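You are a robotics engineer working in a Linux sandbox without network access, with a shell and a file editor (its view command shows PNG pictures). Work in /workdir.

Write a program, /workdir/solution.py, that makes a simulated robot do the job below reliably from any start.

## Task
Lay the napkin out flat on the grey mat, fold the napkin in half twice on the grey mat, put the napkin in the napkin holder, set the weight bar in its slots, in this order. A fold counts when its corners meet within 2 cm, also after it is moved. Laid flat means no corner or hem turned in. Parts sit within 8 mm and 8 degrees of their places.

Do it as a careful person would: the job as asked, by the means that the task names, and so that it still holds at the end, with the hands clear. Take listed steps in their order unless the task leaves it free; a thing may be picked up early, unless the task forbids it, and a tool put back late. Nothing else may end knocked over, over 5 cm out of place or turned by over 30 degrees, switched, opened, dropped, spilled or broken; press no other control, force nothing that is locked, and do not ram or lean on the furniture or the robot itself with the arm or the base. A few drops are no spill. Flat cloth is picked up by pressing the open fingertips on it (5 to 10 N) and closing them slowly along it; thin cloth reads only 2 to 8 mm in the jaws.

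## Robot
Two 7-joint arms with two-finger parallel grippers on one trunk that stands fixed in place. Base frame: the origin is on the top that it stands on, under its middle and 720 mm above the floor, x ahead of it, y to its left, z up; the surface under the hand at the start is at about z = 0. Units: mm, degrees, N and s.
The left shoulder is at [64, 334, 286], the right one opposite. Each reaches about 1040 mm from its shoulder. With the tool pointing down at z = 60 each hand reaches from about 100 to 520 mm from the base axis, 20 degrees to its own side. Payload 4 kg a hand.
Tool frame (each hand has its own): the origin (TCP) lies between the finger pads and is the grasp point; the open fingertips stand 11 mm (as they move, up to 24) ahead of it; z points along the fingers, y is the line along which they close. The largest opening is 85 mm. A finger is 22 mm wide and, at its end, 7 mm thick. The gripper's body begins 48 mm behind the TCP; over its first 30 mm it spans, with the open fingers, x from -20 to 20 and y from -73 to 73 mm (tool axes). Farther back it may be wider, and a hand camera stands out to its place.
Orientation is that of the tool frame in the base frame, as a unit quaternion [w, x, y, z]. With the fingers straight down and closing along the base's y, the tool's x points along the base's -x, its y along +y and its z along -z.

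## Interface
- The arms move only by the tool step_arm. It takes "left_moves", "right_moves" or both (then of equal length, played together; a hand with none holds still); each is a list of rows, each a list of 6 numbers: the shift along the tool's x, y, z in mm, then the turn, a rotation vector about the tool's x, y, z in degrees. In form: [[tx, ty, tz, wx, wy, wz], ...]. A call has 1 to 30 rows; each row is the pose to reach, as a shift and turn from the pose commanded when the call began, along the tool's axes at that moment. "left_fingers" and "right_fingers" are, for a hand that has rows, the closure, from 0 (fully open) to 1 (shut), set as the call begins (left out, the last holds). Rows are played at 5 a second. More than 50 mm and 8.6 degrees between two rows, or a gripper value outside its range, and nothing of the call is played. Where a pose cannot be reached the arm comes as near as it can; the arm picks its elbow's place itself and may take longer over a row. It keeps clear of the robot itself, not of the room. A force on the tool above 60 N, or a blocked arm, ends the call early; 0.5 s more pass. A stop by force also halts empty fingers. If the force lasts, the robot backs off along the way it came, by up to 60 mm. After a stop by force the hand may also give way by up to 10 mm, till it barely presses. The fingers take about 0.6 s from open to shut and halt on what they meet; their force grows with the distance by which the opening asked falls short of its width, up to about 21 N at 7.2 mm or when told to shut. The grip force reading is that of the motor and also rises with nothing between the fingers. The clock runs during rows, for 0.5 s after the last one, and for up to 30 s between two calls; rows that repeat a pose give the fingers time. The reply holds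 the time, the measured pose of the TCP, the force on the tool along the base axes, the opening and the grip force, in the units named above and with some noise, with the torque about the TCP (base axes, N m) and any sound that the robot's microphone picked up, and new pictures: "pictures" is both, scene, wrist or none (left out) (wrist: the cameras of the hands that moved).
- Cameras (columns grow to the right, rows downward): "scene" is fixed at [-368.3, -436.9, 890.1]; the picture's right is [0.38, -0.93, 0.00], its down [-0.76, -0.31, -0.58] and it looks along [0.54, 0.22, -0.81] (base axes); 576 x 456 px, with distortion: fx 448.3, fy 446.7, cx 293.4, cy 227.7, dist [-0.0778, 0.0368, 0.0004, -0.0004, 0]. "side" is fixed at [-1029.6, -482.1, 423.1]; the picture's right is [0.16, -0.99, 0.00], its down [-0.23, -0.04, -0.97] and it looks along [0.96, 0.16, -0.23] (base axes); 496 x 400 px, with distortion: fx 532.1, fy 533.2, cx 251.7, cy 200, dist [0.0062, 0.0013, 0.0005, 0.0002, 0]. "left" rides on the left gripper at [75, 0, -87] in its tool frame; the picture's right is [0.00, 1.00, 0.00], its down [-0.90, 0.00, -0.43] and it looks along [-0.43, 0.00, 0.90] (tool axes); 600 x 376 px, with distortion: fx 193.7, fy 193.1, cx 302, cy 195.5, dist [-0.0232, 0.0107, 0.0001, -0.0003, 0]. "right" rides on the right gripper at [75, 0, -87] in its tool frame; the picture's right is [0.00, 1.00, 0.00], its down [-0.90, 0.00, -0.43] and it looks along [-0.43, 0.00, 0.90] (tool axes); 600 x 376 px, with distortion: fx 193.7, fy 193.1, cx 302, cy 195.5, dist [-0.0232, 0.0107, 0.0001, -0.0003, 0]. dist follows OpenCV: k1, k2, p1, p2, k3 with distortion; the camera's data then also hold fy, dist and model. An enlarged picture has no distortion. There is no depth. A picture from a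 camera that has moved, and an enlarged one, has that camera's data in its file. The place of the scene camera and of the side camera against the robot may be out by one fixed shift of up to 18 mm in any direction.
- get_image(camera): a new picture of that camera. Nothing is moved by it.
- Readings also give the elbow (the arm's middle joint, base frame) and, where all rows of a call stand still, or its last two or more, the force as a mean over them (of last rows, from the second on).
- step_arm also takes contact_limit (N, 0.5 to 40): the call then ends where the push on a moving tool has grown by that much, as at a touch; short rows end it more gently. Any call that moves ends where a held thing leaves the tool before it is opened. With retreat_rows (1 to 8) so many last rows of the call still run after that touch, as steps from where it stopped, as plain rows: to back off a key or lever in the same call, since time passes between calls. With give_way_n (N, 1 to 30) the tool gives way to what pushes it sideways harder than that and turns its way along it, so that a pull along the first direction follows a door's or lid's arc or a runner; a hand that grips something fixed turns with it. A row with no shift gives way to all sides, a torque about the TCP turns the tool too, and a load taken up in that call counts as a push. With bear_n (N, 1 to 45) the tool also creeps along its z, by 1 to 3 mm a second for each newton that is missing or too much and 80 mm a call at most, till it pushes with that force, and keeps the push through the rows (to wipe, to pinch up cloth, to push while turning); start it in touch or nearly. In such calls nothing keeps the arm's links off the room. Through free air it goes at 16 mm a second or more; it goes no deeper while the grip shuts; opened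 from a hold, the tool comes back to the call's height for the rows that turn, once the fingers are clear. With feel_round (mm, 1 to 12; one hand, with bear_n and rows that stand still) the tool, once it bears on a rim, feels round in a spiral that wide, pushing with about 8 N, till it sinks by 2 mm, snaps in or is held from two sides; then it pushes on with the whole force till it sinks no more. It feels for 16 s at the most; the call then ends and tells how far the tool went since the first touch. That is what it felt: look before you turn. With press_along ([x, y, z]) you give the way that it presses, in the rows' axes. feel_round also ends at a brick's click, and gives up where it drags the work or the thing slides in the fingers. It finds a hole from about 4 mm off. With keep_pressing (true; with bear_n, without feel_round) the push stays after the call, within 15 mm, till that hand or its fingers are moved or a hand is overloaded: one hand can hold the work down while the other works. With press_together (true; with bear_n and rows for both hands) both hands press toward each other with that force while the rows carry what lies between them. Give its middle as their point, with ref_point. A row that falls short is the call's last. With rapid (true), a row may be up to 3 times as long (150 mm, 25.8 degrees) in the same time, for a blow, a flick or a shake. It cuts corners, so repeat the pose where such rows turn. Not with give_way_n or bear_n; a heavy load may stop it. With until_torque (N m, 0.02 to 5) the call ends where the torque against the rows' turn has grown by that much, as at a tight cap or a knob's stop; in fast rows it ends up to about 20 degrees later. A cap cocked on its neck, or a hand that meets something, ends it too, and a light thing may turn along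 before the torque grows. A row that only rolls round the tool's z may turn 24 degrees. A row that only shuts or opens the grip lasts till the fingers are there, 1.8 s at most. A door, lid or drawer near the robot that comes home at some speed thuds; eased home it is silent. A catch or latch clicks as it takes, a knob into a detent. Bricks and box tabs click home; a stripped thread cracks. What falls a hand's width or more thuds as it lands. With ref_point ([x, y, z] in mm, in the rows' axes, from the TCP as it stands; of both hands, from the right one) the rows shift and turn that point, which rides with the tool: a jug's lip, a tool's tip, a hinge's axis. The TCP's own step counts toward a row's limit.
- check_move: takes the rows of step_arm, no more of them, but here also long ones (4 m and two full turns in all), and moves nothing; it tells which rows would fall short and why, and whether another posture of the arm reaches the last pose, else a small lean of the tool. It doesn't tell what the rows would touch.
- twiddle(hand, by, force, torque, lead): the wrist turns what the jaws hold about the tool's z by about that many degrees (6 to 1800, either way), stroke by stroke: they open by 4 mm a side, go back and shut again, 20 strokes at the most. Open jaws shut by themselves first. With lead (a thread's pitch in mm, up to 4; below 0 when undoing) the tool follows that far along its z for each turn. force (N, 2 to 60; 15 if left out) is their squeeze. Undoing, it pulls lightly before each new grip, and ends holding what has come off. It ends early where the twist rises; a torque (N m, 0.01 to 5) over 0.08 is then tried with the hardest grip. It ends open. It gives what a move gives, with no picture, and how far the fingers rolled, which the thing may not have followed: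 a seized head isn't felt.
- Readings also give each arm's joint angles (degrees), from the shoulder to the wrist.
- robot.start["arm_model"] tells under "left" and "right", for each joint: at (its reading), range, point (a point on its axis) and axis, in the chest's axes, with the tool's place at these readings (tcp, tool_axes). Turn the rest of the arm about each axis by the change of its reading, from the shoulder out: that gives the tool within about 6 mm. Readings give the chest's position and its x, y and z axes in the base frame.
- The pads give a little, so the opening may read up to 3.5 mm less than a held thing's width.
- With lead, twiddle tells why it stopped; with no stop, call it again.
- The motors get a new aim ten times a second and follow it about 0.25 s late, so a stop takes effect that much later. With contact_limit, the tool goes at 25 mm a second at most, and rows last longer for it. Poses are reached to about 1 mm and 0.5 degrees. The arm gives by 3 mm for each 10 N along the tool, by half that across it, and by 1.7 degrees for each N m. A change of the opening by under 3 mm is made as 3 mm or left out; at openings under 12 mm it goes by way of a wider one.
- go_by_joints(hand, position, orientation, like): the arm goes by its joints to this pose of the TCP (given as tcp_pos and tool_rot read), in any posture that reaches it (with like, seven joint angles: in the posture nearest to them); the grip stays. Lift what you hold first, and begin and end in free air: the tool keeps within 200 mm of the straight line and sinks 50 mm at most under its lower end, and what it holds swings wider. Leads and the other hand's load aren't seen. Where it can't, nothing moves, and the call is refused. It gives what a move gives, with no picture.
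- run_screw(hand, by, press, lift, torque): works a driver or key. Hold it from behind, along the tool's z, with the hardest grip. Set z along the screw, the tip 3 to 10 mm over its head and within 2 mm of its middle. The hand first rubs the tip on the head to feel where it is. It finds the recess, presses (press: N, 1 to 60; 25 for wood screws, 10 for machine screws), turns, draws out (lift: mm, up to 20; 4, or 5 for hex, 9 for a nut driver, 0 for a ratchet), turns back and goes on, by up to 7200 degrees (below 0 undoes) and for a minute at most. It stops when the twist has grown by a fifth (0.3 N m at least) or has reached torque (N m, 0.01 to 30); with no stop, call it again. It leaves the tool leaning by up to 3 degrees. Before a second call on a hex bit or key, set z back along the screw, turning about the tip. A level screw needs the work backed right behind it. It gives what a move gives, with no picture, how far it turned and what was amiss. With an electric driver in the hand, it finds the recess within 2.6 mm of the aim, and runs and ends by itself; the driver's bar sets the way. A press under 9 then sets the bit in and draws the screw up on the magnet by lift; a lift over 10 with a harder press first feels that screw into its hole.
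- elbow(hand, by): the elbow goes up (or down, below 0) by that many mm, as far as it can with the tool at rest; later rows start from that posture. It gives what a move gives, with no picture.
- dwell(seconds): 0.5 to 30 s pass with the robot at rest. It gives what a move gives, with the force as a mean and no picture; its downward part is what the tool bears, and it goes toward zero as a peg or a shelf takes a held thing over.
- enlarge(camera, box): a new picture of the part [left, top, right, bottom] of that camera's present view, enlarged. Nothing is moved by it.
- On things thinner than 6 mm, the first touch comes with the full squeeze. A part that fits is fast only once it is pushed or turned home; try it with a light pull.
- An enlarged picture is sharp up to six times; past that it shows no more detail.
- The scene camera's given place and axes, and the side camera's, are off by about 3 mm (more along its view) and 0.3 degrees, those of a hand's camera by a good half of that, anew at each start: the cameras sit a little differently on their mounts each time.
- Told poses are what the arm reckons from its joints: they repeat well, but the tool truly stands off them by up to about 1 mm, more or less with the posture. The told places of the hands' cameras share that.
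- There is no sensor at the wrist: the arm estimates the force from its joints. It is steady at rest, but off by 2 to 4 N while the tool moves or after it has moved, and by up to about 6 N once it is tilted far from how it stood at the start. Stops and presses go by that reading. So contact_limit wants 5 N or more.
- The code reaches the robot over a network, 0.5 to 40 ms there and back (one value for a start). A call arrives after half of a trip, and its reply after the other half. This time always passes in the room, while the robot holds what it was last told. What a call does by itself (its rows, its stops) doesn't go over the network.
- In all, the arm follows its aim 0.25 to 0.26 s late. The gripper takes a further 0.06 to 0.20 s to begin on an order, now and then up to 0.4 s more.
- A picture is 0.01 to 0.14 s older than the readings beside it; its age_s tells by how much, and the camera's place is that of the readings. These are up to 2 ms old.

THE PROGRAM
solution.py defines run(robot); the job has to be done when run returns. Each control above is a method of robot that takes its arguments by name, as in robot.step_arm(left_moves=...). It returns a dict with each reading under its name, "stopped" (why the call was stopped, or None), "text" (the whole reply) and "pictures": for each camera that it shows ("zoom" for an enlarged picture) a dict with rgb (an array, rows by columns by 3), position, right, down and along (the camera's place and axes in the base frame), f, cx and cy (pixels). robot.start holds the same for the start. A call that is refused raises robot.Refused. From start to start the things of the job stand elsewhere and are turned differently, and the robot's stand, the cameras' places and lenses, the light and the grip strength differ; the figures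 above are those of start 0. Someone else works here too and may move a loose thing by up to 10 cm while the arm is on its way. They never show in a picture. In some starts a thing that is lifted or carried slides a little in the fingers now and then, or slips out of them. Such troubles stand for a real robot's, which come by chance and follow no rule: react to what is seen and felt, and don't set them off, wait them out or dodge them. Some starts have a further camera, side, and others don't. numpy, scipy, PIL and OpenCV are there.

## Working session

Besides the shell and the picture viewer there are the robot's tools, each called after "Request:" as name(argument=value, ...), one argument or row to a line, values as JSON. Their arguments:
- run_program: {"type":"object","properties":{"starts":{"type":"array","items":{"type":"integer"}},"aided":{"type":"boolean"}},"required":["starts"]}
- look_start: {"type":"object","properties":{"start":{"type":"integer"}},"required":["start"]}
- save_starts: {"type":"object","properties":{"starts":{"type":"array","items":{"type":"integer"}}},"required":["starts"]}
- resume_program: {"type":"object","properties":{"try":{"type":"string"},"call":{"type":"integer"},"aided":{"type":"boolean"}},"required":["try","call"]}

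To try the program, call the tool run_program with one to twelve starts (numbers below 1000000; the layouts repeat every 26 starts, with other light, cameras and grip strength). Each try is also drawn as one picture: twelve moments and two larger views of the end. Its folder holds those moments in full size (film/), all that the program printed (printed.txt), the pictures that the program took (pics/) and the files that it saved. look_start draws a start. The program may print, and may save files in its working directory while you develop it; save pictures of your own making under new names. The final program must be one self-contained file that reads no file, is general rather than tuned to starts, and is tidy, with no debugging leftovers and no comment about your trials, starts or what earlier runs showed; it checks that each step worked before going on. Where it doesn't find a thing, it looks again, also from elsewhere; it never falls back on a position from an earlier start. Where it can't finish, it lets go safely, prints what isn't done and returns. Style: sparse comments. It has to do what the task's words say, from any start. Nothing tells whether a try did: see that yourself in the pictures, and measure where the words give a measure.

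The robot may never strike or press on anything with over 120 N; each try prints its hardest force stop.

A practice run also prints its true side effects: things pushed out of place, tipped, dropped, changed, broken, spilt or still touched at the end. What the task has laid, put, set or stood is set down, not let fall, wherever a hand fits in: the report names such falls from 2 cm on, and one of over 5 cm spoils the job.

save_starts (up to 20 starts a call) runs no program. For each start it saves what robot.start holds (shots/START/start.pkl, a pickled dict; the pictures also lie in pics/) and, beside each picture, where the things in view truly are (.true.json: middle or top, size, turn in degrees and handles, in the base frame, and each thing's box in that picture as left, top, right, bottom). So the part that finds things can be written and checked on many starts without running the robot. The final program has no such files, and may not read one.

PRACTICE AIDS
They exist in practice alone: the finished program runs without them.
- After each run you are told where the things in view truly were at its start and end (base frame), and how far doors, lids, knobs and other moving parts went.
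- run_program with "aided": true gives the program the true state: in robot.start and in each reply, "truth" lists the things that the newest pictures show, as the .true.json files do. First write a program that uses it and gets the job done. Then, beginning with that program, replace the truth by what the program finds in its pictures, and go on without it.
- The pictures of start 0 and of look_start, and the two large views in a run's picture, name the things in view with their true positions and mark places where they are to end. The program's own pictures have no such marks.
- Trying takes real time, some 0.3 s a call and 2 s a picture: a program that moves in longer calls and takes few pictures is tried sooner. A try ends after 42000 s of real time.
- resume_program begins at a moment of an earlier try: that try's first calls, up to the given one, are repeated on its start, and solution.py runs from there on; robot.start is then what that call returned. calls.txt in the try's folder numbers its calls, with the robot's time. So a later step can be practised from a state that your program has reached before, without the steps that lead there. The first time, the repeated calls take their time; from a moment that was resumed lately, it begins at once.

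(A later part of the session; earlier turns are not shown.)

View /workdir/w/m0.png

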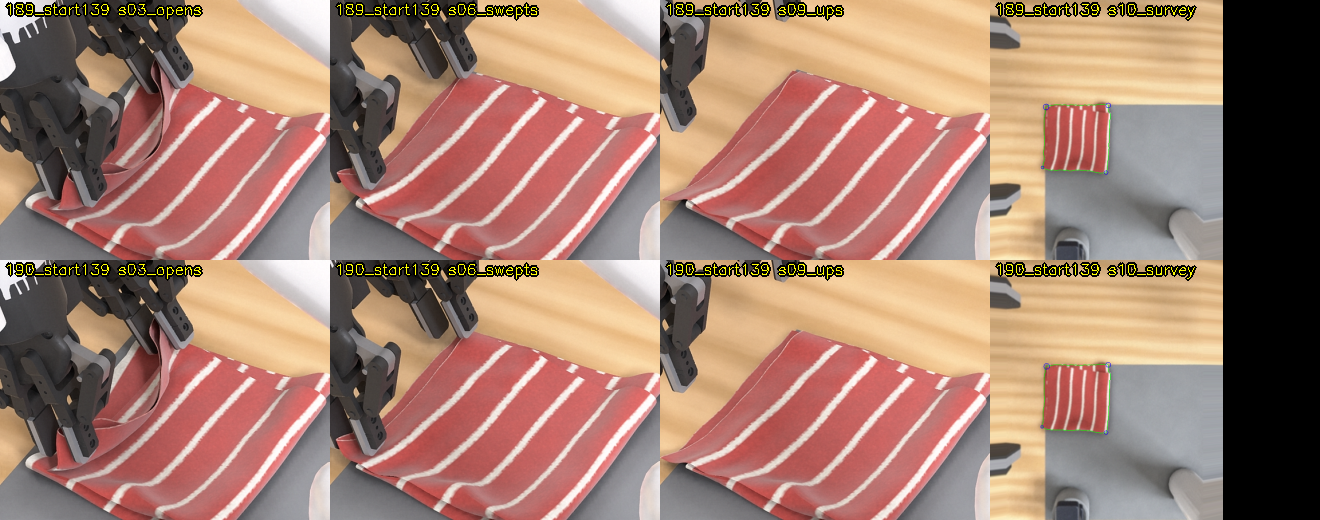

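```bash
cd /workdir && wc -l src/*.py && cat mk.sh
```

```text
  188 src/a_core.py
  305 src/b_see.py
  111 src/c_hands.py
  570 src/d_job.py
 1174 total
cd /workdir
if [ -n "$1" ]; then cat src/*.py w/dev.py > solution.py; [ -f "$1" ] && cat "$1" >> solution.py; else
python3 - <<'PY'
import glob,re
s=''.join(open(f).read() for f in sorted(glob.glob('src/*.py')))
s=re.sub(r" *self\.note\(.*\)\n","",s).replace("    def note(self, tag):\n        pass\n\n","")
open('solution.py','w').write(s)
PY
fi
python3 -m py_compile solution.py && wc -l solution.py
```

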